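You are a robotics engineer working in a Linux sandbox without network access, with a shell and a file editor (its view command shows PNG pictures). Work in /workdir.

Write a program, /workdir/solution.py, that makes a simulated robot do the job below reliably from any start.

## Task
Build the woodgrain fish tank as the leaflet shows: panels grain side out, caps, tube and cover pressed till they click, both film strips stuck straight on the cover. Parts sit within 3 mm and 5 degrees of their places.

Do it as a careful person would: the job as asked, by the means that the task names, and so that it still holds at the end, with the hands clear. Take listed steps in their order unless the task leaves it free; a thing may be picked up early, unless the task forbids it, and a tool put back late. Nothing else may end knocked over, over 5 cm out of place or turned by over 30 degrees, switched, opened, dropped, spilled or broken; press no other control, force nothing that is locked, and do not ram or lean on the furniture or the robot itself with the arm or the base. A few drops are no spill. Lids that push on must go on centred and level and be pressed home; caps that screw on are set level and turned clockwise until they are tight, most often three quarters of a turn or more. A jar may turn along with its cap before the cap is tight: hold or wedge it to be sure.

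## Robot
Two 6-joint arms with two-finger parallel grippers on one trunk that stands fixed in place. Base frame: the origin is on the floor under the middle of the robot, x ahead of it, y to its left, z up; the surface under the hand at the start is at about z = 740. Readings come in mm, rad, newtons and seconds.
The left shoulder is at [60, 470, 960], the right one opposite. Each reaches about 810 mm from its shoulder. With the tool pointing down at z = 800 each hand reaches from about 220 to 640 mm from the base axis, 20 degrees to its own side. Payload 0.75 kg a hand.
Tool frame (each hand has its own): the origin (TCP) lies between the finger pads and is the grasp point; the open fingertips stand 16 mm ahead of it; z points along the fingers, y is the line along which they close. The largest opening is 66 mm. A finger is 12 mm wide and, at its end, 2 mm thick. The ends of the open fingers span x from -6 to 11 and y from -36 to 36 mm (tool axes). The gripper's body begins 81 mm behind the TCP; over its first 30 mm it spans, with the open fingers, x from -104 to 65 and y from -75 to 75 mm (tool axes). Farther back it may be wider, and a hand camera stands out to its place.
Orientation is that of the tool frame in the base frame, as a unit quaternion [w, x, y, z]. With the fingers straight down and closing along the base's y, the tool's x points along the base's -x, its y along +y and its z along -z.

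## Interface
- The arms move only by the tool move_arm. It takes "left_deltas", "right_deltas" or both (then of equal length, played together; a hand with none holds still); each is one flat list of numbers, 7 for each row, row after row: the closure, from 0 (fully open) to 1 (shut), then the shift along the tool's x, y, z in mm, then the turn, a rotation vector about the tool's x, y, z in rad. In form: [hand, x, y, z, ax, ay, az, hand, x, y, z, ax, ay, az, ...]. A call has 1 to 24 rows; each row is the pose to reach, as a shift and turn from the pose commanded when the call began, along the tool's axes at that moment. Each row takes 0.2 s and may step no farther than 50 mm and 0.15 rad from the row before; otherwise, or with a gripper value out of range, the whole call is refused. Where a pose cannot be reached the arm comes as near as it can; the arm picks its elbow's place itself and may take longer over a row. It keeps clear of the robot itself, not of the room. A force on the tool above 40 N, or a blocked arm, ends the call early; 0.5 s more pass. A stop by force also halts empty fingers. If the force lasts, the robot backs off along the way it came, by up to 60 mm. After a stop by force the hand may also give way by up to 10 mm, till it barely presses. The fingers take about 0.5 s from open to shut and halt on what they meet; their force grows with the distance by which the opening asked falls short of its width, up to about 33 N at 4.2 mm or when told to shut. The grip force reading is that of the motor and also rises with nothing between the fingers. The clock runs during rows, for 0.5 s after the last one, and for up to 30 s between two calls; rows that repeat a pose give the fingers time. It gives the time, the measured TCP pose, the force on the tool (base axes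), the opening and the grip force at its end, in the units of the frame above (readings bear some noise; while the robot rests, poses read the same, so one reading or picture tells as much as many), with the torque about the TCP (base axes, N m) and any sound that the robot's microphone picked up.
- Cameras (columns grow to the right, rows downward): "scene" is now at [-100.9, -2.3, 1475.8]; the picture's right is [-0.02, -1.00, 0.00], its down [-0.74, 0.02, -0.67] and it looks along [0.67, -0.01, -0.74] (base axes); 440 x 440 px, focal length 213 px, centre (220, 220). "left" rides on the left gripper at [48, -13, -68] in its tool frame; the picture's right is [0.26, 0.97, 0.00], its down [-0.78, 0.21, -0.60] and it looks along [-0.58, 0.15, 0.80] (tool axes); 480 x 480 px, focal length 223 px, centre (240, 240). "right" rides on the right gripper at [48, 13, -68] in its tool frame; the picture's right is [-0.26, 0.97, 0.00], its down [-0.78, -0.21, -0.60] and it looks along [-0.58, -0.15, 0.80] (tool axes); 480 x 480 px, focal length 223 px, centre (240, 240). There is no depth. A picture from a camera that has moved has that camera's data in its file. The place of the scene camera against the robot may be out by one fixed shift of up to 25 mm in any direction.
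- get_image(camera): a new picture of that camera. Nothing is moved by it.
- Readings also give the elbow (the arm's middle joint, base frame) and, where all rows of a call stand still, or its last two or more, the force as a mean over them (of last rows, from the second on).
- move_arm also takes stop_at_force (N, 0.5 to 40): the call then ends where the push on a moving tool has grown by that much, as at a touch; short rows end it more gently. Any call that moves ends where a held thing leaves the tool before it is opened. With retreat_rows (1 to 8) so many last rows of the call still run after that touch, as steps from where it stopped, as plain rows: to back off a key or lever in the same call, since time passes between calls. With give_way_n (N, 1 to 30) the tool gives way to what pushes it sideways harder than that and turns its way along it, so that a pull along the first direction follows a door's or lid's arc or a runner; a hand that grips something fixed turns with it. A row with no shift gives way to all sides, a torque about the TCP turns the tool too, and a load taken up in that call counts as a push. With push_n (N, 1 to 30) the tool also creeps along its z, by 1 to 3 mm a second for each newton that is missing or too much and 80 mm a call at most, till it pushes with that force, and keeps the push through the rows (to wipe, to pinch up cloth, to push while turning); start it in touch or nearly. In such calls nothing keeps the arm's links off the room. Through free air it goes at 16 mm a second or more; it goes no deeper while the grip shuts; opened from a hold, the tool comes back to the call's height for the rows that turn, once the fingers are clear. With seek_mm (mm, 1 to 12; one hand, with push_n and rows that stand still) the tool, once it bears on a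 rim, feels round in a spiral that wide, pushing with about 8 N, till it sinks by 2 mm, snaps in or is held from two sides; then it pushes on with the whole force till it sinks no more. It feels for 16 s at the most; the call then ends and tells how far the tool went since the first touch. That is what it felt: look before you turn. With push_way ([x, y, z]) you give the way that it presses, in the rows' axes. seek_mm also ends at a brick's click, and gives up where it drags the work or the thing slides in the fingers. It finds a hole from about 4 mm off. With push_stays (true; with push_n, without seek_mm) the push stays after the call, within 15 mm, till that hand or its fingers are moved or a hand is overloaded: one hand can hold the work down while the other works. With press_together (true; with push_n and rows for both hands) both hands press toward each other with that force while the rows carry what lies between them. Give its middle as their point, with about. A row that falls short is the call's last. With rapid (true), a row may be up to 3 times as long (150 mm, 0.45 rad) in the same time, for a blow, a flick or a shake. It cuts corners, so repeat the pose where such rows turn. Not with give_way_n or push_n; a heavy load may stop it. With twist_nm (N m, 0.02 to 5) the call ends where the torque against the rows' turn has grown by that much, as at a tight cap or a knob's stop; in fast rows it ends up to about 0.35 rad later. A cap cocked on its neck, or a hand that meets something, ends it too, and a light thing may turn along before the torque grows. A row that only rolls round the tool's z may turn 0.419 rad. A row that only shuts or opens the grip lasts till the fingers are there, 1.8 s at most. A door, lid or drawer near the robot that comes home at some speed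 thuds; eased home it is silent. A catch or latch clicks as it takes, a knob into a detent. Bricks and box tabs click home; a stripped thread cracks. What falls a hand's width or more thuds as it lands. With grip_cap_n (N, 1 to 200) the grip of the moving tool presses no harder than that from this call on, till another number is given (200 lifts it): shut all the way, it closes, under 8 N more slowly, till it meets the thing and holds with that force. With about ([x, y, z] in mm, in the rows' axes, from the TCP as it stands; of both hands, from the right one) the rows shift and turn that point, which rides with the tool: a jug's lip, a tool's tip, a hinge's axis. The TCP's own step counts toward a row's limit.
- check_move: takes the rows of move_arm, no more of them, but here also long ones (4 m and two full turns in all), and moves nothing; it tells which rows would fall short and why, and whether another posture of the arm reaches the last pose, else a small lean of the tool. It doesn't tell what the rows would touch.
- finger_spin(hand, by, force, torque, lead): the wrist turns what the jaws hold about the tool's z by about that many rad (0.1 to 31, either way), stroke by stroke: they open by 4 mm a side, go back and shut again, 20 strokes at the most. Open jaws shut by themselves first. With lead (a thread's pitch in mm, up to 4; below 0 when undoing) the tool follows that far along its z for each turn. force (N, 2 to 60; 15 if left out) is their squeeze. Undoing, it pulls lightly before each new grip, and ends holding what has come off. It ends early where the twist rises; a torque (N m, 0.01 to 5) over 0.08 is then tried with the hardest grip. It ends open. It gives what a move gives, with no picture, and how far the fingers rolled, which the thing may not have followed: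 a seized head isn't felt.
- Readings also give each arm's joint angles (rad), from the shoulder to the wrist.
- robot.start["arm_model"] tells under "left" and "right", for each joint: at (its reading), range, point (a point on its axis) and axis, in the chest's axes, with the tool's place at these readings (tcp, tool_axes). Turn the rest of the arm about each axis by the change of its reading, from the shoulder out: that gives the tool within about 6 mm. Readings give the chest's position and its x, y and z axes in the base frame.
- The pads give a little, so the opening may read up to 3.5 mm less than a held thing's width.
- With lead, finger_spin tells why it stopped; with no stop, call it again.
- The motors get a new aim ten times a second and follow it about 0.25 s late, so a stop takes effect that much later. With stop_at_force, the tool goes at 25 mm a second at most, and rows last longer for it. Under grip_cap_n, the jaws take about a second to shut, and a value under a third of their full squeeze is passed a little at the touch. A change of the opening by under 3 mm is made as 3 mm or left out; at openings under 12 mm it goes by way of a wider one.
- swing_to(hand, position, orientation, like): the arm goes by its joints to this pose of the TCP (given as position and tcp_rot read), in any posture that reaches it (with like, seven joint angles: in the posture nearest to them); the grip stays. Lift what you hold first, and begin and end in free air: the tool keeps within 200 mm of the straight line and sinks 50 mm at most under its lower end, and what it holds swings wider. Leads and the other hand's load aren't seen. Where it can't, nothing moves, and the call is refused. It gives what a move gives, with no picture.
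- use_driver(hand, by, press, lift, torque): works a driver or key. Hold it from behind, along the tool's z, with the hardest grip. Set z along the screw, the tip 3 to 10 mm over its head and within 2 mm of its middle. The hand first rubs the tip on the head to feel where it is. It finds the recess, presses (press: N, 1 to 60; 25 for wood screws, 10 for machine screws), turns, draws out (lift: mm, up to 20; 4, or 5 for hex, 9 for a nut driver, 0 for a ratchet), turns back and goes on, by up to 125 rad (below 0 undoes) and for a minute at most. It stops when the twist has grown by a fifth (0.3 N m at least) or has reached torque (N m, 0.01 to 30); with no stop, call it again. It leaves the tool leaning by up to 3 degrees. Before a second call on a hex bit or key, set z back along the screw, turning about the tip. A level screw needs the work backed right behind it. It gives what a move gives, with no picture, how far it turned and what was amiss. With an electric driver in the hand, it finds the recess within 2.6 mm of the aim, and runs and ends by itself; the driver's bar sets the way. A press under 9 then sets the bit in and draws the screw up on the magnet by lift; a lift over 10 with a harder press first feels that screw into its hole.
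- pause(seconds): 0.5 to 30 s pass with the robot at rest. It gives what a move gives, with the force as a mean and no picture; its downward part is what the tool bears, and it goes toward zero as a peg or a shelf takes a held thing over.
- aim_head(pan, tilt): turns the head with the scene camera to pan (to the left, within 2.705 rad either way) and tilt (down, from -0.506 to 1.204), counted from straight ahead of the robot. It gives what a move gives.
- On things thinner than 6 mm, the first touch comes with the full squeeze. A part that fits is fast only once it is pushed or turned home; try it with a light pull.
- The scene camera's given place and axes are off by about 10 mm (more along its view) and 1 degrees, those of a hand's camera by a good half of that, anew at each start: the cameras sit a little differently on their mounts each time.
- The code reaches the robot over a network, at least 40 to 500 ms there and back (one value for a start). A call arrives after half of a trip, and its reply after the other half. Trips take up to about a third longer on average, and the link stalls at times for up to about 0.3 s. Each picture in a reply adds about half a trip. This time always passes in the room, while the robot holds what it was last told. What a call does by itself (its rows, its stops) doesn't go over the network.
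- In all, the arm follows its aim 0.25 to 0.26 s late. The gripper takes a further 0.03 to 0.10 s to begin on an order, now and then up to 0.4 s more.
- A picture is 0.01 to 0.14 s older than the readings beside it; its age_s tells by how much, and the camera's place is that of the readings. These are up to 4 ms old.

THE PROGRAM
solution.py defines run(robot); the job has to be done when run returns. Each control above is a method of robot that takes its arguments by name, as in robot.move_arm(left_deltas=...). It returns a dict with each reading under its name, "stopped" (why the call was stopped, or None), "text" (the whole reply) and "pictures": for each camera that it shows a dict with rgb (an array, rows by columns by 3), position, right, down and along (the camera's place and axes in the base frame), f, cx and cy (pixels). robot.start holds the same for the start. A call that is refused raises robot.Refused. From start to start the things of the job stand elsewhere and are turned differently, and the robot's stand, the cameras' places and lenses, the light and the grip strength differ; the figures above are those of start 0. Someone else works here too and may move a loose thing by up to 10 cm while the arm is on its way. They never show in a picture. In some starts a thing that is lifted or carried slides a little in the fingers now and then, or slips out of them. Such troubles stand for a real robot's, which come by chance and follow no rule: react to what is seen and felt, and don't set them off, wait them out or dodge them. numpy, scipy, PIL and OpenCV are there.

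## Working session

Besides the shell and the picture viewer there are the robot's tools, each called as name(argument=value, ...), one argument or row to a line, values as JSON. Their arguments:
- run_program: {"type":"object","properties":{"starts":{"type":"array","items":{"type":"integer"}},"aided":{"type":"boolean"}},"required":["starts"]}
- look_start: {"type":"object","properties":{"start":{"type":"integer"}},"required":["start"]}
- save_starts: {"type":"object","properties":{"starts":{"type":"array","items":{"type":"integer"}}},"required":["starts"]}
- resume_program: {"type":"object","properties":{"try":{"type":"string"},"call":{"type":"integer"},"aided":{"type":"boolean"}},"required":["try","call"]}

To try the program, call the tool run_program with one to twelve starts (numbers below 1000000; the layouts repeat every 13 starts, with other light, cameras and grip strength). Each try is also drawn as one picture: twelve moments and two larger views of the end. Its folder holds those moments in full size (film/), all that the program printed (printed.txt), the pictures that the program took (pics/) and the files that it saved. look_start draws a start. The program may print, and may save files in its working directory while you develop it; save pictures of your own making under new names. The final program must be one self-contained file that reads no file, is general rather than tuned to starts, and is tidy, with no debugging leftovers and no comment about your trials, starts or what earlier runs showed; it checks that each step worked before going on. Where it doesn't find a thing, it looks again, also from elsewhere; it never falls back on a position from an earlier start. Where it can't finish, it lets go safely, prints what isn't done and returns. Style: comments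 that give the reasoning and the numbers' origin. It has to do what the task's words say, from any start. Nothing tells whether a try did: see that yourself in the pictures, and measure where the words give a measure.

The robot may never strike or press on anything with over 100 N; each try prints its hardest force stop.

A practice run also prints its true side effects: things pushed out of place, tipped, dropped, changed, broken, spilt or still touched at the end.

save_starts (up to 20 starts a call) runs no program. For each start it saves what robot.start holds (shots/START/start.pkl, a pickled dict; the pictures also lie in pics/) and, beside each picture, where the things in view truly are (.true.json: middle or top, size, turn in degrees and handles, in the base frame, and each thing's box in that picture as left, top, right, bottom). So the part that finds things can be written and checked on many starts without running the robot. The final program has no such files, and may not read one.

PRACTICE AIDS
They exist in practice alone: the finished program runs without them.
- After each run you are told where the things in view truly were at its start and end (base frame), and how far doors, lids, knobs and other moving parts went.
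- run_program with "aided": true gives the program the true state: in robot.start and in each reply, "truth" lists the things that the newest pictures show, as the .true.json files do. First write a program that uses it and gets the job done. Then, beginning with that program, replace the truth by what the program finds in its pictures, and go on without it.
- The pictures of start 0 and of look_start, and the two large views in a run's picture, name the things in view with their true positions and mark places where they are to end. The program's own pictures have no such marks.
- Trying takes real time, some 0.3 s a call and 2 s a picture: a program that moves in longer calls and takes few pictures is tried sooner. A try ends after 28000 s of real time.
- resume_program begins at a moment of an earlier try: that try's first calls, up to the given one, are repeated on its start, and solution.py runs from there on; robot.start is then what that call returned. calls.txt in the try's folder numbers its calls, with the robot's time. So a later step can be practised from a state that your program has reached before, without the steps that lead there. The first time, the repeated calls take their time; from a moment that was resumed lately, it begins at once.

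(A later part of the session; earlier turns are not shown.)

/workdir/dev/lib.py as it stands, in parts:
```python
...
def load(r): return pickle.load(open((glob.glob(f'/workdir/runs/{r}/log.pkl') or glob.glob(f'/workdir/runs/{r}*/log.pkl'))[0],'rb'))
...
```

```bash
cd /workdir && cat dev/slips.py; grep -l "left the tool" runs/*/dbg.txt | wc -l; ls runs | wc -l; for f in $(grep -l "left the tool" runs/*/dbg.txt); do grep -B12 "left the tool" $f | grep "left the tool\|clasp\|pick\|insert\|hand_over" | cut -c1-60 | tr '\n' '|' | sed "s|^|$(basename $(dirname $f)) |"; echo; done | cut -c1-260
```

```text
import sys,glob,re,collections
picks=collections.Counter()
for f in [f for a in sys.argv[1:] for f in sorted(glob.glob(f'/workdir/runs/{a}*/dbg.txt'))]:
    out=[];plan=act=cl='';n=0
    for l in open(f):
        w=re.sub(r' +',' ',l).split()
        if len(w)<2 or l[0]!='[': continue
        if w[1]=='plan_route' and len(w)>5: plan=re.sub(r' +',' ',l).split('plan_route ')[1].split(' to ')[0]
        if w[1] in('pick','insert','set_down','hand_over','press_home','slide','put_aside'): act=w[1]
        if w[1]=='pick': picks[w[-2]]+=1; n+=1
        if w[1]=='clasp': cl=w[4]
        if 'left the tool' in l and act!='press_home': out.append(f'{w[0]} pick#{n} {act} {plan} w{cl} row{w[5]}')
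    if out: print(f.split('/')[-2],*out,sep='\n    ')
print(picks)
19
122
016_start7 [466] pick cover right|[474] clasp True width 55.2 off [ 0.   0.  -0.3  0.  -0.2  0|[476] insert right|[477]   >> stopped in row 4 (right hand): the held thing lef|
018_start2 [278] pick tank left|[284] clasp True width 2.7 off [-0.5  0.   1.2  0.  -0.2  0.|[286] insert left|[287]   >> stopped in row 6 (left hand): the held thing left|
027_start45 [474]   >> stopped in row 6 (left hand): the held thing left|
027_start51 [330]   >> stopped in row 3 (right hand): the held thing lef|
027_start7 [393] pick cover right|[400] clasp True width 54.9 off [0.1 0.  0.2 0.  0.  0. ] |[401]   >> stopped in row 7 (right hand): the held thing lef|
029_start55 [395] pick tank left|[402] clasp True width 2.6 off [0.1 0.  0.6 0.  0.1 0. ] |[404] insert left|[405]   >> stopped in row 6 (left hand): the held thing left|[535] pick cover right|[543] clasp True width 55.1 off [0.1 0.  0.5 0.  0.3 0. ] |[545] in
030_start53 [383]   >> stopped in row 12 (left hand): the held thing lef|
032_start55 [406]   >> stopped in row 3 (right hand): the held thing lef|[420] pick cap right|[427] clasp True width 14.5 off [-0.3  0.   1.3 -0.   0.3  0|[430]   >> stopped in row 8 (right hand): the held thing lef|
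032_start57 [282] pick cap right|[296] pick cap right|[303]   >> stopped in row 2 (right hand): the held thing lef|
032_start65 [461] pick cover right|[468] clasp True width 55.0 off [0.  0.  1.3 0.  0.1 0. ] 2s|[469]   >> stopped in row 6 (right hand): the held thing lef|
033_start57 [620] pick cover right|[628] clasp True width 55.0 off [-0.7  0.  -0.2  0.  -0.   0|[630] insert right|[631]   >> stopped in row 24 (right hand): the held thing le|
033_start58 [256]   >> stopped in row 1 (right hand): the held thing lef|
033_start61 [433] pick cover right|[440] clasp True width 54.9 off [-1.7  0.   0.   0.  -0.3  0|[442] insert right|[443]   >> stopped in row 5 (right hand): the held thing lef|
034_start57 [347] pick cap right|[355] clasp True width 13.3 off [-0.3  0.   0.2  0.  -0.1  0|[356]   >> stopped in row 6 (right hand): the held thing lef|[396] pick cap right|[403] clasp True width 13.3 off [-0.8  0.  -0.3  0.  -0.1  0|[404]   >> stopped in r
034_start79 [365] pick hood right|[372] clasp True width 43.2 off [-1.2  0.   0.6  0.   0.1  0|[373]   >> stopped in row 5 (right hand): the held thing lef|
035_start94 [469] pick cover right|[477] clasp True width 55.1 off [ 2.3  0.  -2.3  0.  -0.   0|[478]   >> stopped in row 7 (right hand): the held thing lef|[492] pick cover right|[498] clasp True width 55.2 off [-1.3  0.  -1.2  0.   0.1  0|[500] insert right|
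035_start95 [316]   >> stopped in row 3 (right hand): the held thing lef|
037_start112 [49] clasp True width 17.9 off [ 1.   0.   0.  -0.  -0.1 -0.|[55] pick long panel left|[61] clasp True width 2.7 off [-0.7  0.   0.2  0.  -0.1  0. |[62]   >> stopped in row 8 (left hand): the held thing left |
037_start113 [381] pick cover right|[390] clasp True width 55.1 off [ 0.1  0.  -0.8  0.  -0.2  0|[391]   >> stopped in row 5 (right hand): the held thing lef|
```

```bash
cd /workdir && cat src/40_arm.py src/80_job.py
```

```text
# ----------------------------------------------------------------------------
# Moving the arms. Paths are lists of true joint angles; the errors of the
# readings and the joints' friction are added on the way to the command.
# ----------------------------------------------------------------------------

class Trouble(Exception):
    """A step went wrong in a way that a new look and a new plan may mend."""


def require(condition, complaint):
    if not condition:
        raise Trouble(complaint)


class Friction:
    """A joint stops short of its command by a bias (its load) plus half its dead band,
    signed by the way it came. A filter per joint learns both as the arm moves."""

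    # Command less reading, in rad, for a stretched arm; the shoulder's shrinks with its load.
    TYPICAL = np.array([[0, 2.5], [-25, 21], [-5, 4], [0, 2], [-2.5, 2], [0, 2]]) * 1e-3
    SCATTER = 0.0025

    def __init__(self):
        self.state = self.TYPICAL.copy()
        self.drift = np.array([np.diag([0.002, 0.08 * half]) ** 2 for half in self.TYPICAL[:, 1]])
        self.cov = 9 * self.drift

    @staticmethod
    def load(q):
        lever = UPPER_ARM[2] * np.sin(q[1]) + UPPER_ARM[0] * np.cos(q[1]) + FOREARM * np.sin(q[1] + q[2])
        return np.array([1, 0.25 + lever / 700, 1, 1, 1, 1])

    def lag(self, q, way=0):
        return (self.state[:, 0] + way * self.state[:, 1]) * self.load(q)

    def learn(self, q, lag, way, travel):
        self.cov += self.drift * min(travel + 0.03, 1.0)
        for j in np.flatnonzero(way):
            h = np.array([1, way[j]]) * self.load(q)[j]
            gain = self.cov[j] @ h / (h @ self.cov[j] @ h + self.SCATTER ** 2)
            self.state[j] += gain * (lag[j] - h @ self.state[j])
            self.cov[j] -= np.outer(gain, h @ self.cov[j])


OPEN, ROW_TIME = 66.0, 0.2
# The joints' ranges less a margin, cut short where the elbow or the wrist would come straight.
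LIMITS = np.array([[-1.0, 2.0], [-1.0, 1.2], [0.45, 2.7], [-2.9, 2.9], [0.25, 2.12], [-2.97, 2.97]])
STIFFNESS = np.array([100, 350, 350, 60, 115, 30])  # N m / rad: read torque against command less reading
PARK = np.array([-0.35, -0.3, 1.9, 0, 1.54, 0])  # high up at the side, out of the scene camera's way


@functools.lru_cache(None)
def hand_points(side, opening):
    """Points all over a hand, and the room that each needs: none at the fingertips, 6 mm at the palm."""
    # Behind its pad a finger looks set back, but it bumps into things as if it were flat.
    fingers = [skin(finger_shape(sign)[:2], 4) * [1, depth, 1] + [0, sign * opening / 2, 0] for sign in (1, -1) for depth in (0, 1)]
    roots = [skin(finger_shape(sign)[2:], 10) + [0, sign * opening / 2, 0] for sign in (1, -1)]
    points = np.vstack([*fingers, *roots, skin(palm_shape(side), 13)])
    points = points[np.unique(points // 2, axis=0, return_index=True)[1]]
    return points, np.minimum(0.08 * (14 - points[:, 2]), 6)


class Arm:
    def __init__(self, world, side):
        self.side, self.tool, self.friction = side, Tool(world, side), Friction()
        # The mount as the task gives it: 15 degrees round the tool, leaning in by 36.7 degrees.
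        mount = turn(2, -15 * DEG * SIDE[side]) @ shift(49.2, 0, -68) @ turn(1, -36.7 * DEG) @ turn(2, 90 * DEG)
        self.camera = Node(world, side, self.tool, mount)
        self.camera.doubt([4, 4, 5, 0.5, 0.5, 0.5])
        self.fingers = [Fixture(world, "finger", self.tool, pieces=finger_shape(sign)) for sign in (1, -1)]
        self.limbs = [*self.fingers, Fixture(world, "palm", self.tool, pieces=palm_shape(side)),
                      Fixture(world, "forearm", self.tool, pieces=forearm_shape())]
        self.aim, self.opening, self.width, self.force = None, OPEN, OPEN, np.zeros(3)
        self.held = self.grasp = None
        self.adrift = True  # the commanded pose, from which rows count, isn't known exactly

    def limb_frames(self, angles, opening):
        forearm = shift(z=-HAND) @ turn(2, SIDE[self.side] * angles[5]) @ turn(1, -angles[4])
        return [shift(y=opening / 2), shift(y=-opening / 2), np.eye(4), forearm]

    def stand(self, joints, width):
        self.tool.moved_to(joints)
        self.width = width
        for limb, frame in zip(self.limbs, self.limb_frames(joints, width)):
            limb.local = frame

    def read(self, reply):
        self.stand(read_joints(self.side, reply), reply[self.side + "_width"])
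        self.force = np.array(reply[self.side + "_force"])

    def feels(self, grasp):
        """Whether the shut fingers stand at the grasp's width; the pads give by up to 3.5 mm."""
        return max(grasp.width - 4.5, 0.3) < self.width < grasp.width + 2.5

    def pieces(self, angles, opening):
        pose = self.pose_at(angles)
        return [(piece, pose @ frame) for limb, frame in zip(self.limbs, self.limb_frames(angles, opening))
                for piece in limb.pieces]

    def cloud(self, angles, opening):
        """The hand and forearm as points with margins, in the tool's frame."""
        points, margins = hand_points(self.side, round(opening))
        bone = apply(self.limb_frames(angles, opening)[3], np.outer(np.linspace(0, -FOREARM, 8), EZ))
        return np.vstack([points, bone]), np.r_[margins, np.full(len(bone), 50)]

    def strain(self, angles):
        """Grows as a joint nears its limit, and is infinite beyond."""
        readings = angles - self.tool.local[:6]
        room = np.minimum(readings - LIMITS[:, 0], LIMITS[:, 1] - readings)
        return np.where((room > 0).all(-1), 2 * np.exp(-room / 0.12).sum(-1), np.inf)

    def eased(self, angles):
        return np.clip(angles, *(LIMITS + [0.05, -0.05]).T + self.tool.local[:6])

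    def solve(self, pose):
        return inverse(self.side, inv(self.tool.origin) @ pose)

    def pose_at(self, angles):
        return self.tool.origin @ forward(self.side, angles)

    def line(self, *goals, steps=0):
        """The path of straight moves through these poses, each in so many steps or as many as it needs."""
        poses = []
        for start, goal in zip((self.tool.pose, *goals), goals):
            way = untwist(inv(start) @ goal)
            count = steps or int(max(np.linalg.norm(way[:3]) / 8, np.linalg.norm(way[3:]) / 0.08)) + 1
            poses += [start @ twist(way * (i + 1) / count) for i in range(count)]
        return list(self.solve(np.array(poses)))

    def reading_for(self, angles):
        return angles - self.tool.basis(angles - self.tool.local[:6]) @ self.tool.local

    def pushing(self, pose, force):
        """The command that bends the joints' springs so far that the hand, held at the pose, exerts the force."""
        q = self.reading_for(self.solve(pose))
        torques = force @ jacobian(self.side, q, apply(forward(self.side, q), TIP))[:3] / 1000
        return q + self.friction.lag(q, np.clip(torques / 0.2, -1, 1)) + torques / STIFFNESS

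    def rows(self, commands):
        origin = inv(forward(self.side, self.aim))
        return [float(value) for q in commands
                for value in (1 - self.opening / OPEN, *untwist(origin @ forward(self.side, q)))]


def strides(side, path):
    """The length of each step of a path. A radian of the hand's turn, or of any joint's,
    counts as 340 mm, as the limits for a row (50 mm, 0.15 rad) have it."""
    poses = [forward(side, q) for q in path]
    steps = np.array([untwist(inv(a) @ b) for a, b in zip(poses, poses[1:])])
    turns = np.maximum(np.linalg.norm(steps[:, 3:], axis=1), np.abs(np.diff(path, axis=0)).max(1))
    return np.maximum(np.linalg.norm(steps[:, :3], axis=1), 340 * turns) + 1e-6


def resample(path, places, ticks):
    return np.stack([np.interp(ticks, places, column) for column in path.T], 1)


class Rig:
    """The robot's two arms."""

    def __init__(self, robot, world):
        self.robot, self.clicks = robot, 0
        self.arms = self.left, self.right = [Arm(world, side) for side in SIDE]
        self.take(robot.start)

    def other(self, arm):
        return self.right if arm is self.left else self.left

    def take(self, reply):
        for arm in self.arms:
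            arm.read(reply)
        self.clicks += bool(re.search("heard:.*(snap|click)", reply["text"]))
        return reply

    def swing(self, arm, angles):
        """The one move to an absolute pose; after it the commanded pose is known."""
        pose = forward(arm.side, angles)
        self.take(self.robot.swing_to(hand=arm.side, position=pose[:3, 3].tolist(),
                                      orientation=np.roll(Rotation.from_matrix(pose[:3, :3]).as_quat(), 1).tolist(),
                                      like=np.insert(angles, 2, 0).tolist()))
        arm.aim, arm.adrift = angles, False

    def command(self, tracks, **options):
        """Plays equally long lists of commanded joint angles, with rows put in where a step
        is too long for one. Tells whether they ran to their end."""
        tracks = {arm: np.array([arm.aim, *track]) for arm, track in tracks.items()}
        splits = np.max([strides(arm.side, track) for arm, track in tracks.items()], 0) // 47 + 1
        ticks = np.concatenate([i + np.arange(1, n + 1) / n for i, n in enumerate(splits)])
        for first in range(0, len(ticks), 24):
            batch = {arm: resample(track, np.arange(len(track)), ticks[first:first + 24]) for arm, track in tracks.items()}
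            rows = {arm.side + "_deltas": arm.rows(track) for arm, track in batch.items()}
            reply = self.take(self.robot.move_arm(**rows, **options))
            cut_short = reply["stopped"] or "out of reach" in reply["text"]
            for arm, track in batch.items():
                arm.aim, arm.adrift = (arm.tool.joints, True) if cut_short else (track[-1], arm.adrift)
            if cut_short:
                return False
        return True

    def follow(self, paths, speed=210.0, free=True, **options):
        """Moves arms along their paths, point by point together (mm/s). `free` says that they touch nothing.

        The last command is held for two rows while the joints catch up, and then put in the
        middle of the dead band, where they stay put instead of creeping on."""
        paths = {arm: np.array([arm.tool.angles, *path]) for arm, path in paths.items()}
        places = np.r_[0, np.cumsum(np.max([strides(arm.side, path) for arm, path in paths.items()], 0))]
        count = int(places[-1] / (ROW_TIME * speed)) + 1
        tracks, wanted = {}, {}
        for arm, path in paths.items():
            angles = resample(path, places, np.linspace(0, places[-1], count + 1))
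            wanted[arm] = np.array([arm.reading_for(q) for q in angles])
            ways = np.clip(np.diff(wanted[arm], axis=0) * count / 0.001, -1, 1)
            track = [q + arm.friction.lag(q, way) for q, way in zip(wanted[arm][1:], ways)]
            tracks[arm] = track + [track[-1]] * 2 + [wanted[arm][-1] + arm.friction.lag(wanted[arm][-1])]
        done = self.command(tracks, **options)
        if done and free:
            for arm, q in wanted.items():
                way = np.sign(q[-1] - q[-2]) * (np.abs(q[-1] - q[-2]) * count > Friction.SCATTER)
                arm.friction.learn(q[-1], tracks[arm][-2] - arm.tool.joints, way, np.abs(q[-1] - q[0]).max())
        return done

    def grip(self, openings, **options):
        if any(arm.opening != opening for arm, opening in openings.items()):
            for arm, opening in openings.items():
                arm.opening = opening
            self.command({arm: [arm.aim] * 4 for arm in openings}, **options)


# ----------------------------------------------------------------------------
# The job
# ----------------------------------------------------------------------------

class Worker(Finisher):
    def prepare(self):
        """Puts the plinth where the hands can do all that is left. If there is no such place, each step finds its own."""
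        self.take_stock(*self.bench.parts)
        require(self.bench.plinth.found, "the plinth isn't in sight")
        station = self.best_station(self.efforts_ahead)
        if station is not None:
            self.shift_plinth(station)
        return True

    def retire(self, arm):
        """Sets down what the hand still holds, and takes it out of the way."""
        if arm.held:
            self.put_aside(arm)
        self.stand_aside(arm)
        return True


def run(robot):
    worker = Worker(robot)
    todo = [("finding the kit", worker.get_bearings), ("the plinth", worker.prepare)]
    for name, parts, seat in steps(worker.bench):
        if worker.bench.tank in parts:  # once that is in, only the round caps are left to drag the plinth by
            todo.append(("making room for the film", worker.prepare))
        todo.append((name, worker.advance, parts, seat))
    todo += [(f"{doing} the film strip on the {name}", step, place) for name, place in FILM_PLACES.items()
             for doing, step in (("laying", worker.lay_film), ("pressing", worker.press_film))]
    try:
        while todo:
            worker.persist(*todo[0][1:])
            del todo[0]
        print("The fish tank is built.")
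    except Trouble as trouble:
        print(f"Gave up: {trouble}. Not done: {', '.join(name for name, *_ in todo)}.")
    for arm in worker.rig.arms:
        try:
            worker.persist(worker.retire, arm)
        except Trouble as trouble:
            print(f"The {arm.side} hand isn't put away: {trouble}.")
```

```bash
cd /workdir && python dev/slips.py 02 03; sed -n 1,400p src/30_vision.py | grep -n "def \|^class "
```

```text
027_start45
    [474] pick#13 insert cover right 0.7 at [ -0. -22. 18.] dir [ 0. 0.7 -0.7] w55.1 row6
027_start51
    [330] pick#7 insert cap right 0.6 at [-4. 4. 20.] dir [ 0.4 -0.4 -0.8] w14.6 row3
027_start7
    [401] pick#12 pick cover right 0.5 at [ 0. -6. 17.] dir [ 0. 0.7 -0.7] w54.9 row7
029_start55
    [405] pick#9 insert tank left 0.1 at [-58. 5. 109.] dir [ 0. -0.5 -0.9] w2.6 row6
    [546] pick#13 insert cover right 0.7 at [ 0. -22. 17.] dir [-0. 0.7 -0.7] w55.1 row17
030_start53
    [383] pick#0   w row12
032_start55
    [430] pick#11 pick cap right 0.4 at [-3. -2. 19.] dir [ 0.3 0.2 -0.9] w14.5 row8
032_start57
    [303] pick#9 pick cap right 1.6 at [-14. -5. 4.] dir [0.9 0.3 0.4] w14.8 row2
032_start65
    [469] pick#12 pick cover right 0.4 at [ 0. -5. 18.] dir [ 0. 0.6 -0.8] w55.0 row6
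033_start57
    [631] pick#18 insert cover right 0.5 at [ 0. -5. 18.] dir [-0. 0.6 -0.8] w55.0 row24
033_start61
    [443] pick#13 insert cover right 0.5 at [ 0. -21. 18.] dir [-0. 0.7 -0.7] w54.9 row5
034_start57
    [356] pick#14 pick cap right 0.8 at [-14. 0. 12.] dir [ 0.9 0. -0.5] w13.3 row6
    [404] pick#16 pick cap right 1.2 at [-13. 5. 12.] dir [ 0.8 -0.3 -0.5] w13.3 row3
034_start79
    [373] pick#10 pick hood right 1.9 at [-36. 0. 28.] dir [ 0.7 0. -0.7] w43.2 row5
035_start94
    [478] pick#13 pick cover right 2.2 at [ 0. -36. 17.] dir [ 0. 0.7 -0.7] w55.1 row7
    [501] pick#14 insert cover right 3.2 at [ -0. -51. 17.] dir [ 0. 0.7 -0.7] w55.2 row8
037_start112
    [62] pick#1 pick long panel left 3.7 at [ 0. -46. 38.] dir [ 0. 0.6 -0.8] w2.7 row8
037_start113
    [391] pick#12 pick cover right 1.5 at [ 0. -24. 12.] dir [ 0. 0.6 -0.8] w55.1 row5
Counter({'cap': 343, 'panel': 295, 'cover': 79, 'hood': 77, 'tank': 65, 'tube': 62})
8:class Node:
13:    def __init__(self, world, name, parent=None, local=np.eye(4), pieces=()):
19:    def pose(self):
22:    def gain(self):
28:    def nudge(self, change):
31:    def doubt(self, sigmas, about=np.eye(4)):
36:    def put(self, parent, local, sigmas, about=np.eye(4)):
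42:    def hand_to(self, parent):
50:    def hand(self):
54:    def rides_on(self, other):
58:class Fixture(Node):
63:    def nudge(self, change):
67:class Tool(Node):
77:    def __init__(self, world, side):
85:    def basis(self, q):
90:    def origin(self):
94:    def angles(self):
98:    def pose(self):
101:    def gain(self):
106:    def nudge(self, change):
109:    def loosen(self, share):
119:    def moved_to(self, q):
124:class View:
127:    def __init__(self, picture, camera):
134:    def pixels(self, points):
138:    def rays(self, pixels):
142:    def inside(self, pixels, border=3):
145:    def colours(self, pixels):
154:def tone(rgb):
162:def cast(view, placed, pixels):
189:class Marks:
192:    def __init__(self, view, bodies, others, spacing):
233:    def slopes(self):
246:    def matches(self, reach):
266:class World:
267:    def __init__(self):
271:    def enrol(self, node):
276:    def save(self):
279:    def restore(self, saved):
284:    def nudge(self, change):
288:    def solids(self):
291:    def marks(self, view, bodies, spacing=4.0):
294:    def search(self, marks, moved):
325:    def fit(self, view, bodies):
365:    def support(self, view, bodies, within=1.2):
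```

```bash
cd /workdir && cat src/75_film.py; cat dev/fw.py; python dev/fw.py 037_start108 430 520 2>&1 | tail -50
```

```text
# ----------------------------------------------------------------------------
# The film strips. They are limp, so each hand pinches one overhanging end by
# its faces and the two carry a strip between them.
# ----------------------------------------------------------------------------

BEND = 34.0  # degrees: the flattest that a hand can point with its palm clear of the board
BITE = 9.0  # how much of an end the pads take

# The strips' places on the cover: the middles of its flat top and of its slope.
FILM_PLACES = {"top": shift(11, 0, 30.5), "slope": shift(-17, 0, 19) @ turn(1, -np.pi / 4) @ shift(z=0.5)}

# Stages of a hand: its opening, and how far its lower finger is outward and upward of where it holds the end.
ABOVE, BESIDE, UNDER = (22, 22, 30), (22, 22, -17), (22, -0.5, -20)
# Fingers shut on the flat strip would drive it lengthwise, so the lower one first raises the end to their slant.
SHUTTING = ((22, 0, -2), (14, 0, -1), (6, 0, -1), (0, 0, 1))
# The hands come together as they rise, so that the strip peels off from both ends instead of being stretched.
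PEELING = ((0, -4, 12), (0, -9, 24), (0, -12, 40), (0, -6, 55))
# Carried, it sags by 12 mm. Much higher over the cover, the left wrist would come to its limit.
CARRYING, AWAY = (0, -2, 28), (6, 25, 17)


def end_pose(side, slant, way_round, opening, out, up):
    """The tool's pose against the strip. It may come at a slant, and with its camera on either side."""
    end = turn(2, np.pi * (side == "right")) @ shift(0, FOLD + out, up) @ turn(0, BEND * DEG)
    return (end @ shift(0, TAB - BITE / 2, opening / 2) @ turn(2, slant * DEG) @ turn(0, np.pi / 2)
            @ turn(2, way_round * DEG) @ shift(*BITE / 2 * EZ - TIP_CORNERS.mean(0)))


class Ends:
    """Both hands at the ends of one strip."""

    def __init__(self, rig, strip, place):
        self.rig, cover, room = rig, strip.world.cover, Room(standing(strip.world, strip))
        over = cover.pose @ FILM_PLACES["top"]
        self.route = [strip.pose, shift(z=over[2, 3] - strip.pose[2, 3]) @ strip.pose, over]
        stages = [(strip.pose, stage) for stage in (ABOVE, BESIDE, UNDER, SHUTTING[0])]
        stages += [(frame, CARRYING) for frame in self.route]
        stages += [(cover.pose @ place, stage) for stage in (CARRYING, (AWAY[0], 0, 0), AWAY)]

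        def cost(arm, way):
            angles = [arm.solve(frame @ end_pose(arm.side, *way, *stage)) for frame, stage in stages]
            strain = arm.strain(np.array(angles)).max()
            # Between the plinth, the board and the rack, the hands may have to do with less room than elsewhere.
            for room.care in (1, 0.6, 0.25) if np.isfinite(strain) else ():
                if all(room.admits_arm(arm, q, stage[0]) for q, (_, stage) in zip(angles, stages)):
                    return strain / 2 + abs(way[0]) / 20 + way[1] / 360 + 5 * (1 - room.care) ** 2
            return np.inf

        self.offset = np.eye(4)  # how far from the planned spots the fingers shut
        self.strip, self.holding, self.laid, self.trim = strip, set(), False, np.zeros(6)
        best = {arm: min((cost(arm, way), way) for way in itertools.product(range(-30, 31, 10), (0, 180))) for arm in rig.arms}
        self.effort, self.ways = max(best.values())[0], {arm: way for arm, (_, way) in best.items()}
        require(np.isfinite(self.effort), "no room for a hand at the film strip's end")

    def pose(self, arm, stage):
        return end_pose(arm.side, *self.ways[arm], *stage)

    def move(self, frames, stages, speed, free=True):
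        """Takes the hands, in step, through these stages at these poses of the strip."""
        paths = {}
        for arm in self.rig.arms:
            arm.opening = stages[-1][0]
            paths[arm] = arm.line(*(frame @ self.pose(arm, stage) for frame in frames for stage in stages), steps=8)
            require(np.isfinite(arm.strain(np.array(paths[arm]))).all(), "out of reach")
        require(self.rig.follow(paths, speed, free), "stopped on the way")

    def settle(self, frame, stage):
        """Moves to a stage in free air, and again while the readings show a hand to be over 2 mm off."""
        for _ in range(3):
            self.move([frame], [stage], 40)
            if all(np.linalg.norm(apply(arm.tool.pose, TIP) - apply(frame @ self.pose(arm, stage), TIP)) < 2 for arm in self.rig.arms):
                break

    def halves(self):
        """Where the strip would be by each hand, if that holds it as planned."""
        return [arm.tool.pose @ inv(self.pose(arm, (0, 0, 0))) for arm in self.rig.arms]

    def between(self):
        """The pose of the strip when it is taut between the hands."""
        halves = self.halves()
        left, right = apply(halves[0], FOLD * EY), apply(halves[1], -FOLD * EY)
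        along = unit(left - right)
        across = unit(np.cross(along, sum(halves)[:3, 2]))
        pose = shift(*(left + right) / 2)
        pose[:3, :3] = np.column_stack([across, along, np.cross(across, along)])
        return pose

    def lower(self, frame, heights):
        """Brings the strip down taut, as slack would stick as a hump. Each hand aims 1.8 mm farther out
        than it is, for a pull of about 2 N. That also bends the arms aside, which each step trims out."""
        for height in heights:
            left, right = self.halves()
            out = (left - right)[:3, 3] @ frame[:3, 1] / 2 + 1.8
            require(out < 4.5, "the film strip has slipped out")  # held at both ends, it stops the hands sooner
            self.move([frame @ twist(self.trim)], [(0, out, height)], 20, free=False)
            if height > 0:
                self.trim -= 0.6 * untwist(inv(frame @ shift(z=height)) @ self.between())


def touches(strip, arm, room):
    """Poses in which the shut fingertips touch the arm's half of the strip, every 22 mm."""
    spots = apply(strip.pose, np.outer(np.arange(0.5, 4) * TAB * SIDE[arm.side], EY) + 0.5 * EZ)

    def poses_with(attitude):
        corners = apply(attitude, np.vstack([TIP_CORNERS + side * EY for side in (-2, 2)]))
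        depths = -corners @ strip.pose[:3, 2]
        return np.array([shift(*spot - corners[depths > depths.max() - 1].mean(0)) @ attitude for spot in spots])

    def strain(poses):
        return arm.strain(arm.solve(shift(z=25) @ poses)).max()

    # Straight down, the hands don't reach so high; they lean toward their shoulders.
    axis = unit(np.cross(EZ, shoulder(arm.side) - spots[0]))
    attitudes = [twist([0, 0, 0, *lean * DEG * axis]) @ pose for lean in (25, 40) for pose in turned(turn(1, np.pi), 0, 360, 45)]
    for poses in sorted(map(poses_with, attitudes), key=strain):
        if all(room.admits_arm(arm, q, 0) for z in (25, 3) for q in arm.solve(shift(z=z) @ poses)):
            return poses
    raise Trouble("no way to press the film strip down")


class Finisher(Builder):
    ends = None  # the hands' hold on the strip in work

    def efforts_ahead(self):
        yield from super().efforts_ahead()
        yield from (Ends(self.rig, strip, place).effort for strip, place in zip(self.bench.strips, FILM_PLACES.values()))

    def peel(self, strip, ends):
        arms = self.rig.arms
        self.rig.grip({arm: ABOVE[0] for arm in arms})
        for arm in arms:
            self.travel(arm, arm.solve(strip.pose @ ends.pose(arm, ABOVE)))
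        for stage in (BESIDE, UNDER):
            for arm in arms:
                self.look(arm.camera)
            require(strip.found, "the film strip has been moved")
            ends.settle(strip.pose, stage)
        strip.found, ends.holding = False, set(arms)
        for stage in SHUTTING:
            ends.move([strip.pose], [stage], 25)
        ends.offset = flattened(inv(strip.pose) @ ends.between())
        for stage in PEELING:
            ends.move([strip.pose], [stage], 25, free=False)
        for other in self.bench.strips:
            other.doubt([0 if other.seated else 3] * 2 + [0] * 4)
        # A tug tells whether both hands have it, while it can still be put back.
        ends.move([strip.pose], [(0, -1, 55)], 25, free=False)
        ends.lower(strip.pose, [55] * 4)
        ends.move([strip.pose], PEELING[-1:], 25, free=False)
        ends.trim[:] = 0

    def see_strip(self, strip, pose, bend, sigmas):
        """Fits the strip from about that pose in both hands' cameras. Gives the share of its edges that they show."""
        cover = self.bench.cover
        strip.pieces, strip.found, strip.seated = strip_shape(bend), True, True
        strip.put(cover, inv(cover.pose) @ pose, sigmas)
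        return tally(self.look(arm.camera).supports[strip] for arm in self.rig.arms)[0]

    def lay(self, strip, ends, place):
        """Till it is pressed, a strip comes off again; so one that lies askew is laid anew."""
        bench, rig, aim = self.bench, self.rig, place @ ends.offset
        cover, steepness = bench.cover, place[2, 0]
        ends.move(ends.route[1:], [CARRYING], 90)
        for last in (False, False, False, True):
            ends.move([cover.pose @ aim], [CARRYING], 50)
            ends.lower(cover.pose @ aim, (14, 10))
            self.see_strip(strip, ends.between(), BEND, [3, 0, 2, 0.5, 3, 1.5])
            # Held at a slant, it keeps about half of its sag to the side.
            sag = np.clip((inv(place) @ strip.local)[0, 3], -4, 4)
            ends.lower(cover.pose @ aim @ shift(steepness * (0.4 - 0.75 * sag)), (7, 4.5, 2.5, -1))
            # Only against the black cover does it show well: the table has its colour.
            share = self.see_strip(strip, cover.pose @ place, BEND, [3, 0, 0.3, 0.1, 0.3, 1.5])
            miss = flattened(inv(place) @ strip.local)
            if last or (share > 0.5 and abs(miss[0, 3]) < min(2.2, 3.5 - FOLD * abs(yaw_of(miss)))):
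                break
            ends.move([cover.pose @ aim], PEELING[:2], 20, free=False)
            strip.found = False
            for part in (bench.plinth, bench.tank, bench.hood):
                part.unsettle(2)  # the glue drags them along
            for arm in rig.arms:
                self.look(arm.camera)
            if share > 0.5:
                aim = aim @ twist(-untwist(miss) / 2)  # about half of a miss is chance
        require(share > 0.3, "the film strip has slipped out")
        rig.command({arm: [arm.pushing(arm.tool.pose, np.zeros(3))] * 2 for arm in rig.arms})
        strip.pieces, ends.laid = strip_shape(0), True

    def release(self, ends, arm):
        """Opens a little and draws the lower finger out from under the strip's end."""
        self.rig.grip({arm: AWAY[0]})
        away = arm.tool.pose @ inv(ends.pose(arm, (0, 0, 0))) @ ends.pose(arm, AWAY)
        self.rig.follow({arm: arm.line(away)}, 20, free=False)
        ends.holding.remove(arm)

    def take_back(self, ends):
        """Carries the strip back to where it lay. How it lies there, a search has to tell."""
        strip, board, home = ends.strip, self.bench.board, ends.route[0]
        strip.pieces, strip.found, strip.seated = strip_shape(DROOP), False, False
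        strip.put(board, inv(board.pose) @ home, np.zeros(6))
        reached = np.argmin([np.linalg.norm((frame @ shift(z=CARRYING[2]) - ends.between())[:3, 3]) for frame in ends.route])
        with contextlib.suppress(Trouble):
            ends.move(ends.route[reached::-1], [CARRYING], 60, free=False)
            ends.move([home], PEELING[1::-1] + SHUTTING[-1:], 25, free=False)

    def recover(self):
        """Hands that are left pinching a strip first let go of it, or they would tear it away."""
        ends = self.ends
        if ends and ends.holding:
            if not ends.laid:
                self.take_back(ends)
            for arm in list(ends.holding):
                self.release(ends, arm)
        super().recover()

    def dab(self, strip, arm):
        """Presses the arm's half of the strip down with the shut fingertips, from the middle outward.

        On the slope the push leans only half as far as the face does, so that the tank doesn't tip."""
        way, poses = -unit(strip.pose[:3, 2] + EZ), touches(strip, arm, self.room(arm))
        self.rig.grip({arm: 0.0})
        self.travel(arm, arm.solve(shift(z=25) @ poses[0]))
        for last, pose in zip([poses[0], *poses], poses):
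            self.rig.follow({arm: arm.line(shift(*-7 * way) @ last, shift(*-7 * way) @ pose, pose)}, 35, free=False)
            self.rig.command({arm: [arm.pushing(pose, force * way) for force in (3, 6, 6, 6)]})
        self.withdraw(arm, [-25 * way])

    def lay_film(self, place):
        """Takes the next step toward a strip laid at that place on the cover. Tells whether it is."""
        bench = self.bench
        self.take_stock(bench.plinth, *bench.strips)
        for arm in self.rig.arms:
            self.make_way_for(arm)
        strip = next((strip for strip in bench.strips if strip.found and not strip.seated), None)
        require(strip and bench.cover.found, "a part isn't in sight")
        try:
            self.ends = Ends(self.rig, strip, place)
        except Trouble:
            self.shift_plinth(self.best_station(lambda: [Ends(self.rig, strip, place).effort]))
            return False
        self.peel(strip, self.ends)
        self.lay(strip, self.ends, place)
        return True

    def press_film(self, place):
        """The glue clings to a finger that is drawn out, and would drag the strip along. So one hand
        holds on while the other lets go and presses its half down."""
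        ends, strip, arms = self.ends, self.ends.strip, self.rig.arms
        for arm in arms:
            if arm in ends.holding:
                self.release(ends, arm)
            if not ends.holding:
                self.make_way_for(arm)
            self.dab(strip, arm)
        self.rig.grip({arm: OPEN for arm in arms})
        self.bench.plinth.unsettle(1)
        share = self.see_strip(strip, self.bench.cover.pose @ place, 0, [2, 2, 0.2, 0.1, 0.3, 1])
        require(share > 0.4, "the film strip doesn't lie flat")
        return True
# fw.py run a b: film moves with widths and the true strips
import sys,pickle,re,numpy as np
D=pickle.load(open(f'/workdir/runs/{sys.argv[1]}/log.pkl','rb')); a,b=map(int,sys.argv[2:4])
T={}
for l in open(f'/workdir/runs/{sys.argv[1]}/dbg.txt'):
    m=re.match(r'\[(\d+)\] (move \(.*?\]|see_strip \S+|__init__.*|TROUBLE.*)',l)
    if m: T[int(m[1])]=re.sub(r' +',' ',re.sub(r'(\.\d)\d+',r'\1',m[2].replace('np.float64','')))
for i,e in enumerate(D['log'],1):
    r=e['rep']
    if a<=i<=b and (i in T): print(i,T[i],r.get('left_width',''),r.get('right_width',''),*[np.round(r[s+'_force']).astype(int) for s in ('left','right') if s+'_force' in r],*[(*map(int,t['centre']),t['tilt']) for t in r.get('truth') or [] if 'strip' in t['name']])
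430 move (0, -12, 40) [-0.8 -1. 37.6 1.4 0.2 0.3] 0.0 0.0 [ 0 -1 -1] [ 1 -1 -1] (308, 99, 804, 2) (364, 100, 772, 0)
431 move (0, -6, 55) [-0.1 0.8 54.4 -0.3 0.1 0.2] 0.0 0.0 [ 2  0 -1] [ 2  1 -1] (309, 100, 826, 1) (364, 100, 772, 0)
432 move (0, -1, 55) [-1.6 0.2 55.8 0.1 0.3 0.2] 0.0 0.0 [ 0 -3  0] [0 3 0] (308, 100, 835, 0) (364, 100, 772, 0)
433 move (0, (0.2), 55) [-1.2 0.6 57.1 -0.6 0.1 0.2] 0.0 0.0 [-1 -6  0] [0 5 0] (308, 100, 837, 1) (364, 100, 772, 0)
434 move (0, (0.1), 55) [-3.4 0.3 55.7 -0.5 0.6 0.4] 0.0 0.0 [ 0 -4 -2] [ 0  6 -1] (307, 99, 834, 1) (364, 100, 772, 0)
435 move (0, (0.2), 55) [-2.1 -0.8 55.7 0.2 0.2 0.2] 0.0 0.0 [ 1 -4  0] [ 2  3 -1] (309, 98, 834, 1) (364, 100, 772, 0)
436 move (0, (0.2), 55) [-2.9 -0.3 55.5 0.1 0.2 0. ] 0.0 0.0 [-2 -5 -1] [ 2  5 -1] (308, 100, 834, 0) (364, 100, 772, 0)
437 move (0, -6, 55) [-0.9 -0.8 54.3 0.3 -0.1 0.2] 0.0 0.0 [0 0 0] [-1 -1  1] (308, 99, 825, 1) (364, 100, 772, 0)
439 move (0, -2, 28) [-2.8 0.6 22.2 1.4 0.5 0.1] 0.0 0.0 [-2 -1 -1] [6 4 0] (512, 91, 941, 2) (364, 100, 772, 0)
440 move (0, -2, 28) [-0.3 -0.9 27.2 0.2 -0.1 0.1] 0.0 0.0 [ 3 -2  2] [-3 -1 -1] (515, 90, 946, 1) (364, 100, 772, 0)
441 move (0, (0.7), 14) [-1.9 0.3 16.9 -3.9 0.2 0.2] 0.0 0.0 [-2  0  0] [-7 -2  0] (514, 91, 935, 4) (364, 100, 772, 0)
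442 move (0, (0.6), 10) [-2.1 -0.3 9.1 -1. 0.3 0.3] 0.0 0.0 [-3 -1 -1] [5 5 0] (515, 90, 926, 1) (364, 100, 772, 0)
444 see_strip 0.4   (515, 90, 927, 2) (364, 100, 772, 0)
445 move (0, (-0.1), 7) [-2.4 0.4 6.5 -1. 0.2 0.1] 0.0 0.0 [-1 -2 -1] [-1  1  0] (515, 91, 924, 0) (364, 100, 772, 0)
446 move (0, (-0.3), 4.5) [-1.8 0.1 5.5 -1.8 0.2 0.2] 0.0 0.0 [ 2 -3 -1] [-3  1  0] (516, 91, 923, 1) (364, 100, 772, 0)
447 move (0, (-0.1), 2.5) [-1.4 0.4 4.8 -1.3 0. 0.2] 0.0 0.0 [ 2 -3  0] [-1  2 -1] (516, 91, 922, 0) (364, 100, 772, 0)
448 move (0, (-0.1), -1) [-2. 0.3 2.5 -1.4 0.2 0.1] 0.0 0.0 [-3 -3  2] [-4  0 -2] (515, 91, 919, 0) (364, 100, 772, 0)
450 see_strip 0.6   (515, 91, 919, 0) (364, 100, 772, 0)
482 see_strip 0.9   (514, 89, 911, 0) (364, 100, 772, 0)
483 __init__ [(0, 180), (0, 0)]  65.9 65.9 [0 0 1] [3 0 1] (514, 89, 911, 0) (364, 100, 772, 0)
489 move (22, 22, -17) [ 1. 1.1 -8.7 0.5 -0.1 -0.8] 22.1 22.4 [0 0 2] [0 0 0] (514, 89, 911, 0) (364, 100, 772, 0)
490 move (22, 22, -17) [ 0.1 1. -9.4 0.5 -0.1 0.3] 22.1 22.4 [0 0 0] [1 0 0] (514, 89, 911, 0) (364, 100, 772, 0)
491 move (22, 22, -17) [-0. 0.1 -9.1 0.8 -0. -0. ] 22.1 22.4 [0 0 0] [ 0  0 -1] (514, 89, 911, 0) (364, 100, 772, 0)
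494 move (22, -0.5, -20) [ -0.8 0.4 -11.5 -0.7 0.2 0.7] 22.1 22.4 [-1  0  0] [ 0 -1  0] (514, 89, 911, 0) (364, 100, 772, 0)
495 move (22, -0.5, -20) [ 0. 0.5 -11.3 -0.5 -0. -0.2] 22.1 22.4 [0 0 0] [ 1  1 -1] (514, 89, 911, 0) (364, 100, 772, 0)
496 move (22, 0, -2) [-0.1 0.8 6.2 -0.9 0. 0.6] 22.1 22.4 [ 0 -1 -1] [ 0  1 -2] (514, 89, 911, 0) (364, 100, 779, 0)
497 move (14, 0, -1) [ 0.9 0.5 4.9 -0.1 -0. -0.2] 14.1 14.4 [-1  1  0] [1 1 0] (514, 89, 911, 0) (364, 100, 780, 0)
498 move (6, 0, -1) [-0.8 -0.4 -0.5 1.4 0.3 -1.3] 6.4 6.4 [ 1 -1  0] [ 0  2 -2] (514, 89, 911, 0) (364, 100, 779, 0)
499 move (0, 0, 1) [-0.4 1.3 1.8 -0.5 0.3 -1.9] 0.0 0.0 [ 1 -2  0] [0 0 0] (514, 89, 911, 0) (365, 103, 781, 0)
500 move (0, -4, 12) [ 0.1 1.2 11.3 0.9 0. -1.8] 0.0 0.0 [ 2  0 -2] [ 2  2 -1] (514, 89, 911, 0) (365, 103, 786, 18)
501 move (0, -9, 24) [-0.3 0.8 23.5 0.3 0.3 -2.1] 0.0 0.0 [ 4  0 -2] [-3 -1  0] (514, 89, 911, 0) (364, 102, 792, 0)
502 move (0, -12, 40) [-0.8 1.6 39.5 -0.8 0.2 -2.1] 0.0 0.0 [ 1  0 -2] [ 0  0 -1] (514, 89, 911, 0) (364, 103, 803, 0)
503 move (0, -6, 55) [-0.1 1.6 55.4 0. -0. -1.8] 0.0 0.0 [0 1 0] [-1  2  0] (514, 89, 911, 0) (364, 103, 824, 1)
504 move (0, -1, 55) [-0.8 1.4 54.5 -0.1 0.1 -1.7] 0.0 0.0 [ 1  0 -1] [ 0  2 -1] (514, 89, 911, 0) (363, 103, 830, 1)
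505 move (0, (0.2), 55) [-1.1 0.5 56.1 0.2 -0. -1.8] 0.0 0.0 [ 0 -1 -1] [-1  2 -1] (514, 89, 911, 0) (363, 102, 835, 1)
506 move (0, (1.1), 55) [-1.6 0.1 55.3 0.1 0.2 -1.7] 0.0 0.0 [ 2 -3 -2] [ 0  3 -1] (514, 89, 911, 0) (363, 101, 833, 1)
507 move (0, (1.2), 55) [-1.6 0.6 55.7 -0.2 0.1 -1.7] 0.0 0.0 [ 1 -2 -1] [-1  4  0] (514, 89, 911, 0) (364, 102, 834, 1)
508 move (0, (1.3), 55) [-1.5 0.6 56.2 -0. 0.1 -1.8] 0.0 0.0 [ 0 -3  0] [-1  4 -1] (514, 89, 911, 0) (364, 101, 834, 1)
509 move (0, -6, 55) [ 0.2 0.5 54.9 0.1 0. -1.9] 0.0 0.0 [1 0 0] [ 1  1 -1] (514, 89, 911, 0) (364, 102, 823, 1)
511 move (0, -2, 28) [-0.5 0.9 25.2 -0.4 0.2 -1.7] 0.0 0.0 [ 6 -1  0] [0 1 0] (514, 89, 911, 0) (515, 90, 942, 0)
514 move (0, -2, 28) [ 1.3 0.5 28.6 0.4 -0.5 -1.3] 0.0 0.0 [ 1 -1  0] [ 1  1 -1] (514, 89, 911, 0) (468, 92, 925, 46)
515 move (0, (0.3), 14) [-0.4 0.2 15.6 0.7 -0.1 -1.1] 0.0 0.0 [-1 -1  1] [-1  1  0] (514, 89, 911, 0) (472, 92, 918, 45)
516 move (0, (1.8), 10) [-1. -1. 12. 1.6 0.1 -1.3] 0.0 0.0 [ 0 -4  0] [1 2 0] (514, 89, 911, 0) (475, 91, 914, 45)
518 see_strip 0.7   (514, 89, 911, 0) (475, 91, 914, 45)
519 move (0, (0.8), 7) [-0.4 0.4 8.2 0.5 0.1 -1.3] 0.0 0.0 [ 0 -1  1] [ 0  3 -1] (514, 89, 911, 0) (478, 93, 909, 45)
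520 move (0, (0.9), 4.5) [ 0.7 -0. 6.5 0.3 -0.1 -1.4] 0.0 0.0 [ 0 -1  0] [ 2  3 -1] (514, 89, 911, 0) (480, 92, 909, 45)
```

```bash
cd /workdir && python dev/fw.py 037_start108 520 580 2>&1 | tail -50; cat dev/fs.py; python - <<'E'
import pickle
D=pickle.load(open('/workdir/runs/037_start108/log.pkl','rb'))
for i,e in enumerate(D['log'],1):
    if i>=519 and e['rep'].get('truth'):
        print(i,e['name'],[(t['name'][-5:],t['centre'],t['yaw']) for t in e['rep']['truth'] if 'strip' in t['name'] or 'cover' in t['name']])
E
```

```text
520 move (0, (0.9), 4.5) [ 0.7 -0. 6.5 0.3 -0.1 -1.4] 0.0 0.0 [ 0 -1  0] [ 2  3 -1] (514, 89, 911, 0) (480, 92, 909, 45)
521 move (0, (0.7), 2.5) [ 0.6 0.4 4.7 -0.1 0.1 -1.1] 0.0 0.0 [ 0 -1  2] [ 0  1 -2] (514, 89, 911, 0) (481, 93, 907, 45)
522 move (0, (0.8), -1) [ 1.9 1.1 2.6 -0.2 -0. -1.1] 0.0 0.0 [-1  3  3] [-2  0  2] (515, 89, 911, 0) (483, 93, 906, 45)
524 see_strip 0.7   (515, 89, 911, 0) (483, 93, 906, 45)
556 see_strip 0.9   (517, 88, 911, 0) (489, 92, 901, 45)
# fs.py prefix...: final true offsets of the strips on the cover (across, along, up, yaw) and what the program saw
exec(open('/workdir/dev/replay.py').read())
import glob,re
for f in [f for a in sys.argv[1:] for f in sorted(glob.glob(f'/workdir/runs/{a}*'))]:
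    run=os.path.basename(f)
    if not os.path.exists(f+'/log.pkl'): continue
    D=load(run); T=[l['rep']['truth'] for l in D['log'] if l['name']=='get_image' and l['rep'].get('truth')]
    tr=next((t for t in T[::-1] if any('cover' in x['name'] for x in t) and any('strip' in x['name'] and x['centre'][2]>880 for x in t)),None)
    if not tr: continue
    c=next(x for x in tr if 'cover' in x['name']); R=turn(2,(c['yaw']+90)*DEG)[:3,:3]; out=[]
    for s in sorted([x for x in tr if 'strip' in x['name'] and x['centre'][2]>880],key=lambda x:-x['centre'][2]):
        d=R.T@np.subtract(s['centre'],c['centre'])+[0,0,15]; P=FILM_PLACES['top' if d[0]>-3 else 'slope'] if 'FILM_PLACES' in globals() else (shift(11,0,30.5) if d[0]>-3 else shift(-17,0,19)@turn(1,-np.pi/4)@shift(z=.5))
        out.append(f"{apply(inv(P),d)} {(s['yaw']-c['yaw']+45)%90-45:.0f}")
    L=open(f+'/dbg.txt').read().split('\n'); seen=[re.sub(r' +',' ',a.split('[')[2]).split()[:2] for a,b in zip(L,L[1:]+['']) if 'see_strip' in a]
    S=[l for l in L if 'see_strip' in l or '=====' in l]; seen=[a.split('[')[2].split()[:2] for a,b in zip(S,S[1:]) if 'see_strip' in a and '=====' in b and 'press_film' not in b]
    print(run,*out,'seen',*[','.join(s) for s in seen])
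519 move_arm [('strip', [514.0, 89.0, 911.0], -90.0), ('strip', [478.0, 93.0, 909.0], -90.0), ('cover', [504.0, 88.0, 896.0], -90.0)]
520 move_arm [('strip', [514.0, 89.0, 911.0], -90.0), ('strip', [480.0, 92.0, 909.0], -90.0), ('cover', [504.0, 88.0, 896.0], -90.0)]
521 move_arm [('strip', [514.0, 89.0, 911.0], -90.0), ('strip', [481.0, 93.0, 907.0], -90.0), ('cover', [504.0, 88.0, 896.0], -90.0)]
522 move_arm [('strip', [515.0, 89.0, 911.0], -90.0), ('strip', [483.0, 93.0, 906.0], -90.0), ('cover', [504.0, 88.0, 896.0], -90.0)]
523 get_image [('strip', [515.0, 89.0, 911.0], -90.0), ('strip', [483.0, 93.0, 906.0], -90.0), ('cover', [504.0, 88.0, 896.0], -90.0)]
524 get_image [('strip', [515.0, 89.0, 911.0], -90.0), ('strip', [483.0, 93.0, 906.0], -90.0), ('cover', [504.0, 88.0, 896.0], -90.0)]
525 move_arm [('strip', [515.0, 89.0, 911.0], -90.0), ('strip', [483.0, 93.0, 906.0], -90.0), ('cover', [505.0, 88.0, 896.0], -90.0)]
526 move_arm [('strip', [515.0, 89.0, 911.0], -90.0), ('strip', [483.0, 94.0, 906.0], -90.0), ('cover', [504.0, 88.0, 896.0], -90.0)]
527 move_arm [('strip', [515.0, 89.0, 912.0], -90.0), ('strip', [483.0, 95.0, 906.0], -90.0), ('cover', [504.0, 88.0, 896.0], -90.0)]
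528 move_arm [('strip', [515.0, 89.0, 912.0], -90.0), ('strip', [483.0, 95.0, 906.0], -90.0), ('cover', [505.0, 88.0, 896.0], -90.0)]
529 move_arm [('strip', [516.0, 89.0, 912.0], -90.0), ('strip', [483.0, 95.0, 906.0], -90.0), ('cover', [505.0, 88.0, 896.0], -90.0)]
530 move_arm [('strip', [516.0, 89.0, 912.0], -90.0), ('strip', [483.0, 95.0, 906.0], -90.0), ('cover', [505.0, 88.0, 896.0], -90.0)]
531 move_arm [('strip', [516.0, 89.0, 911.0], -90.0), ('strip', [483.0, 95.0, 906.0], -90.0), ('cover', [505.0, 88.0, 896.0], -90.0)]
532 move_arm [('strip', [516.0, 89.0, 912.0], -90.0), ('strip', [483.0, 95.0, 906.0], -90.0), ('cover', [505.0, 88.0, 896.0], -90.0)]
533 move_arm [('strip', [516.0, 89.0, 911.0], -90.0), ('strip', [483.0, 95.0, 906.0], -90.0), ('cover', [505.0, 88.0, 896.0], -90.0)]
534 move_arm [('strip', [516.0, 89.0, 912.0], -90.0), ('strip', [484.0, 95.0, 906.0], -90.0), ('cover', [505.0, 88.0, 896.0], -90.0)]
535 move_arm [('strip', [516.0, 89.0, 911.0], -90.0), ('strip', [484.0, 95.0, 906.0], -90.0), ('cover', [505.0, 88.0, 896.0], -90.0)]
536 move_arm [('strip', [516.0, 89.0, 912.0], -90.0), ('strip', [484.0, 95.0, 906.0], -90.0), ('cover', [505.0, 88.0, 896.0], -90.0)]
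537 move_arm [('strip', [516.0, 89.0, 911.0], -90.0), ('strip', [484.0, 95.0, 906.0], -90.0), ('cover', [505.0, 88.0, 896.0], -90.0)]
538 move_arm [('strip', [516.0, 89.0, 912.0], -90.0), ('strip', [484.0, 95.0, 907.0], -90.0), ('cover', [505.0, 88.0, 896.0], -90.0)]
539 move_arm [('strip', [516.0, 88.0, 911.0], -90.0), ('strip', [484.0, 94.0, 906.0], -90.0), ('cover', [505.0, 87.0, 896.0], -90.0)]
540 move_arm [('strip', [516.0, 88.0, 911.0], -90.0), ('strip', [488.0, 93.0, 902.0], -90.0), ('cover', [505.0, 87.0, 896.0], -90.0)]
541 move_arm [('strip', [516.0, 88.0, 911.0], -90.0), ('strip', [488.0, 93.0, 902.0], -90.0), ('cover', [505.0, 87.0, 896.0], -90.0)]
542 move_arm [('strip', [516.0, 88.0, 911.0], -90.0), ('strip', [488.0, 93.0, 902.0], -90.0), ('cover', [505.0, 87.0, 896.0], -90.0)]
543 move_arm [('strip', [516.0, 88.0, 911.0], -90.0), ('strip', [488.0, 93.0, 902.0], -90.0), ('cover', [505.0, 87.0, 896.0], -90.0)]
544 move_arm [('strip', [516.0, 88.0, 911.0], -90.0), ('strip', [488.0, 93.0, 902.0], -90.0), ('cover', [505.0, 87.0, 896.0], -90.0)]
545 move_arm [('strip', [516.0, 88.0, 911.0], -90.0), ('strip', [489.0, 93.0, 902.0], -90.0), ('cover', [505.0, 87.0, 896.0], -90.0)]
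546 move_arm [('strip', [516.0, 88.0, 911.0], -90.0), ('strip', [489.0, 93.0, 901.0], -90.0), ('cover', [505.0, 87.0, 896.0], -90.0)]
547 move_arm [('strip', [516.0, 88.0, 911.0], -90.0), ('strip', [489.0, 93.0, 901.0], -90.0), ('cover', [506.0, 87.0, 896.0], -90.0)]
548 move_arm [('strip', [517.0, 88.0, 911.0], -90.0), ('strip', [489.0, 92.0, 901.0], -90.0), ('cover', [506.0, 87.0, 896.0], -90.0)]
549 move_arm [('strip', [517.0, 88.0, 911.0], -90.0), ('strip', [489.0, 92.0, 901.0], -90.0), ('cover', [506.0, 87.0, 896.0], -90.0)]
550 move_arm [('strip', [517.0, 88.0, 911.0], -90.0), ('strip', [489.0, 92.0, 901.0], -90.0), ('cover', [506.0, 87.0, 896.0], -90.0)]
551 move_arm [('strip', [517.0, 88.0, 911.0], -90.0), ('strip', [489.0, 92.0, 901.0], -90.0), ('cover', [506.0, 87.0, 896.0], -90.0)]
552 move_arm [('strip', [517.0, 88.0, 911.0], -90.0), ('strip', [489.0, 92.0, 901.0], -90.0), ('cover', [506.0, 87.0, 896.0], -90.0)]
553 move_arm [('strip', [517.0, 88.0, 911.0], -90.0), ('strip', [489.0, 92.0, 901.0], -90.0), ('cover', [506.0, 87.0, 896.0], -90.0)]
554 move_arm [('strip', [517.0, 88.0, 911.0], -90.0), ('strip', [489.0, 92.0, 901.0], -90.0), ('cover', [506.0, 87.0, 896.0], -90.0)]
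555 get_image [('strip', [517.0, 88.0, 911.0], -90.0), ('strip', [489.0, 92.0, 901.0], -90.0), ('cover', [506.0, 87.0, 896.0], -90.0)]
556 get_image [('strip', [517.0, 88.0, 911.0], -90.0), ('strip', [489.0, 92.0, 901.0], -90.0), ('cover', [506.0, 87.0, 896.0], -90.0)]
557 move_arm [('strip', [517.0, 88.0, 911.0], -90.0), ('strip', [489.0, 92.0, 901.0], -90.0), ('cover', [506.0, 87.0, 896.0], -90.0)]
```

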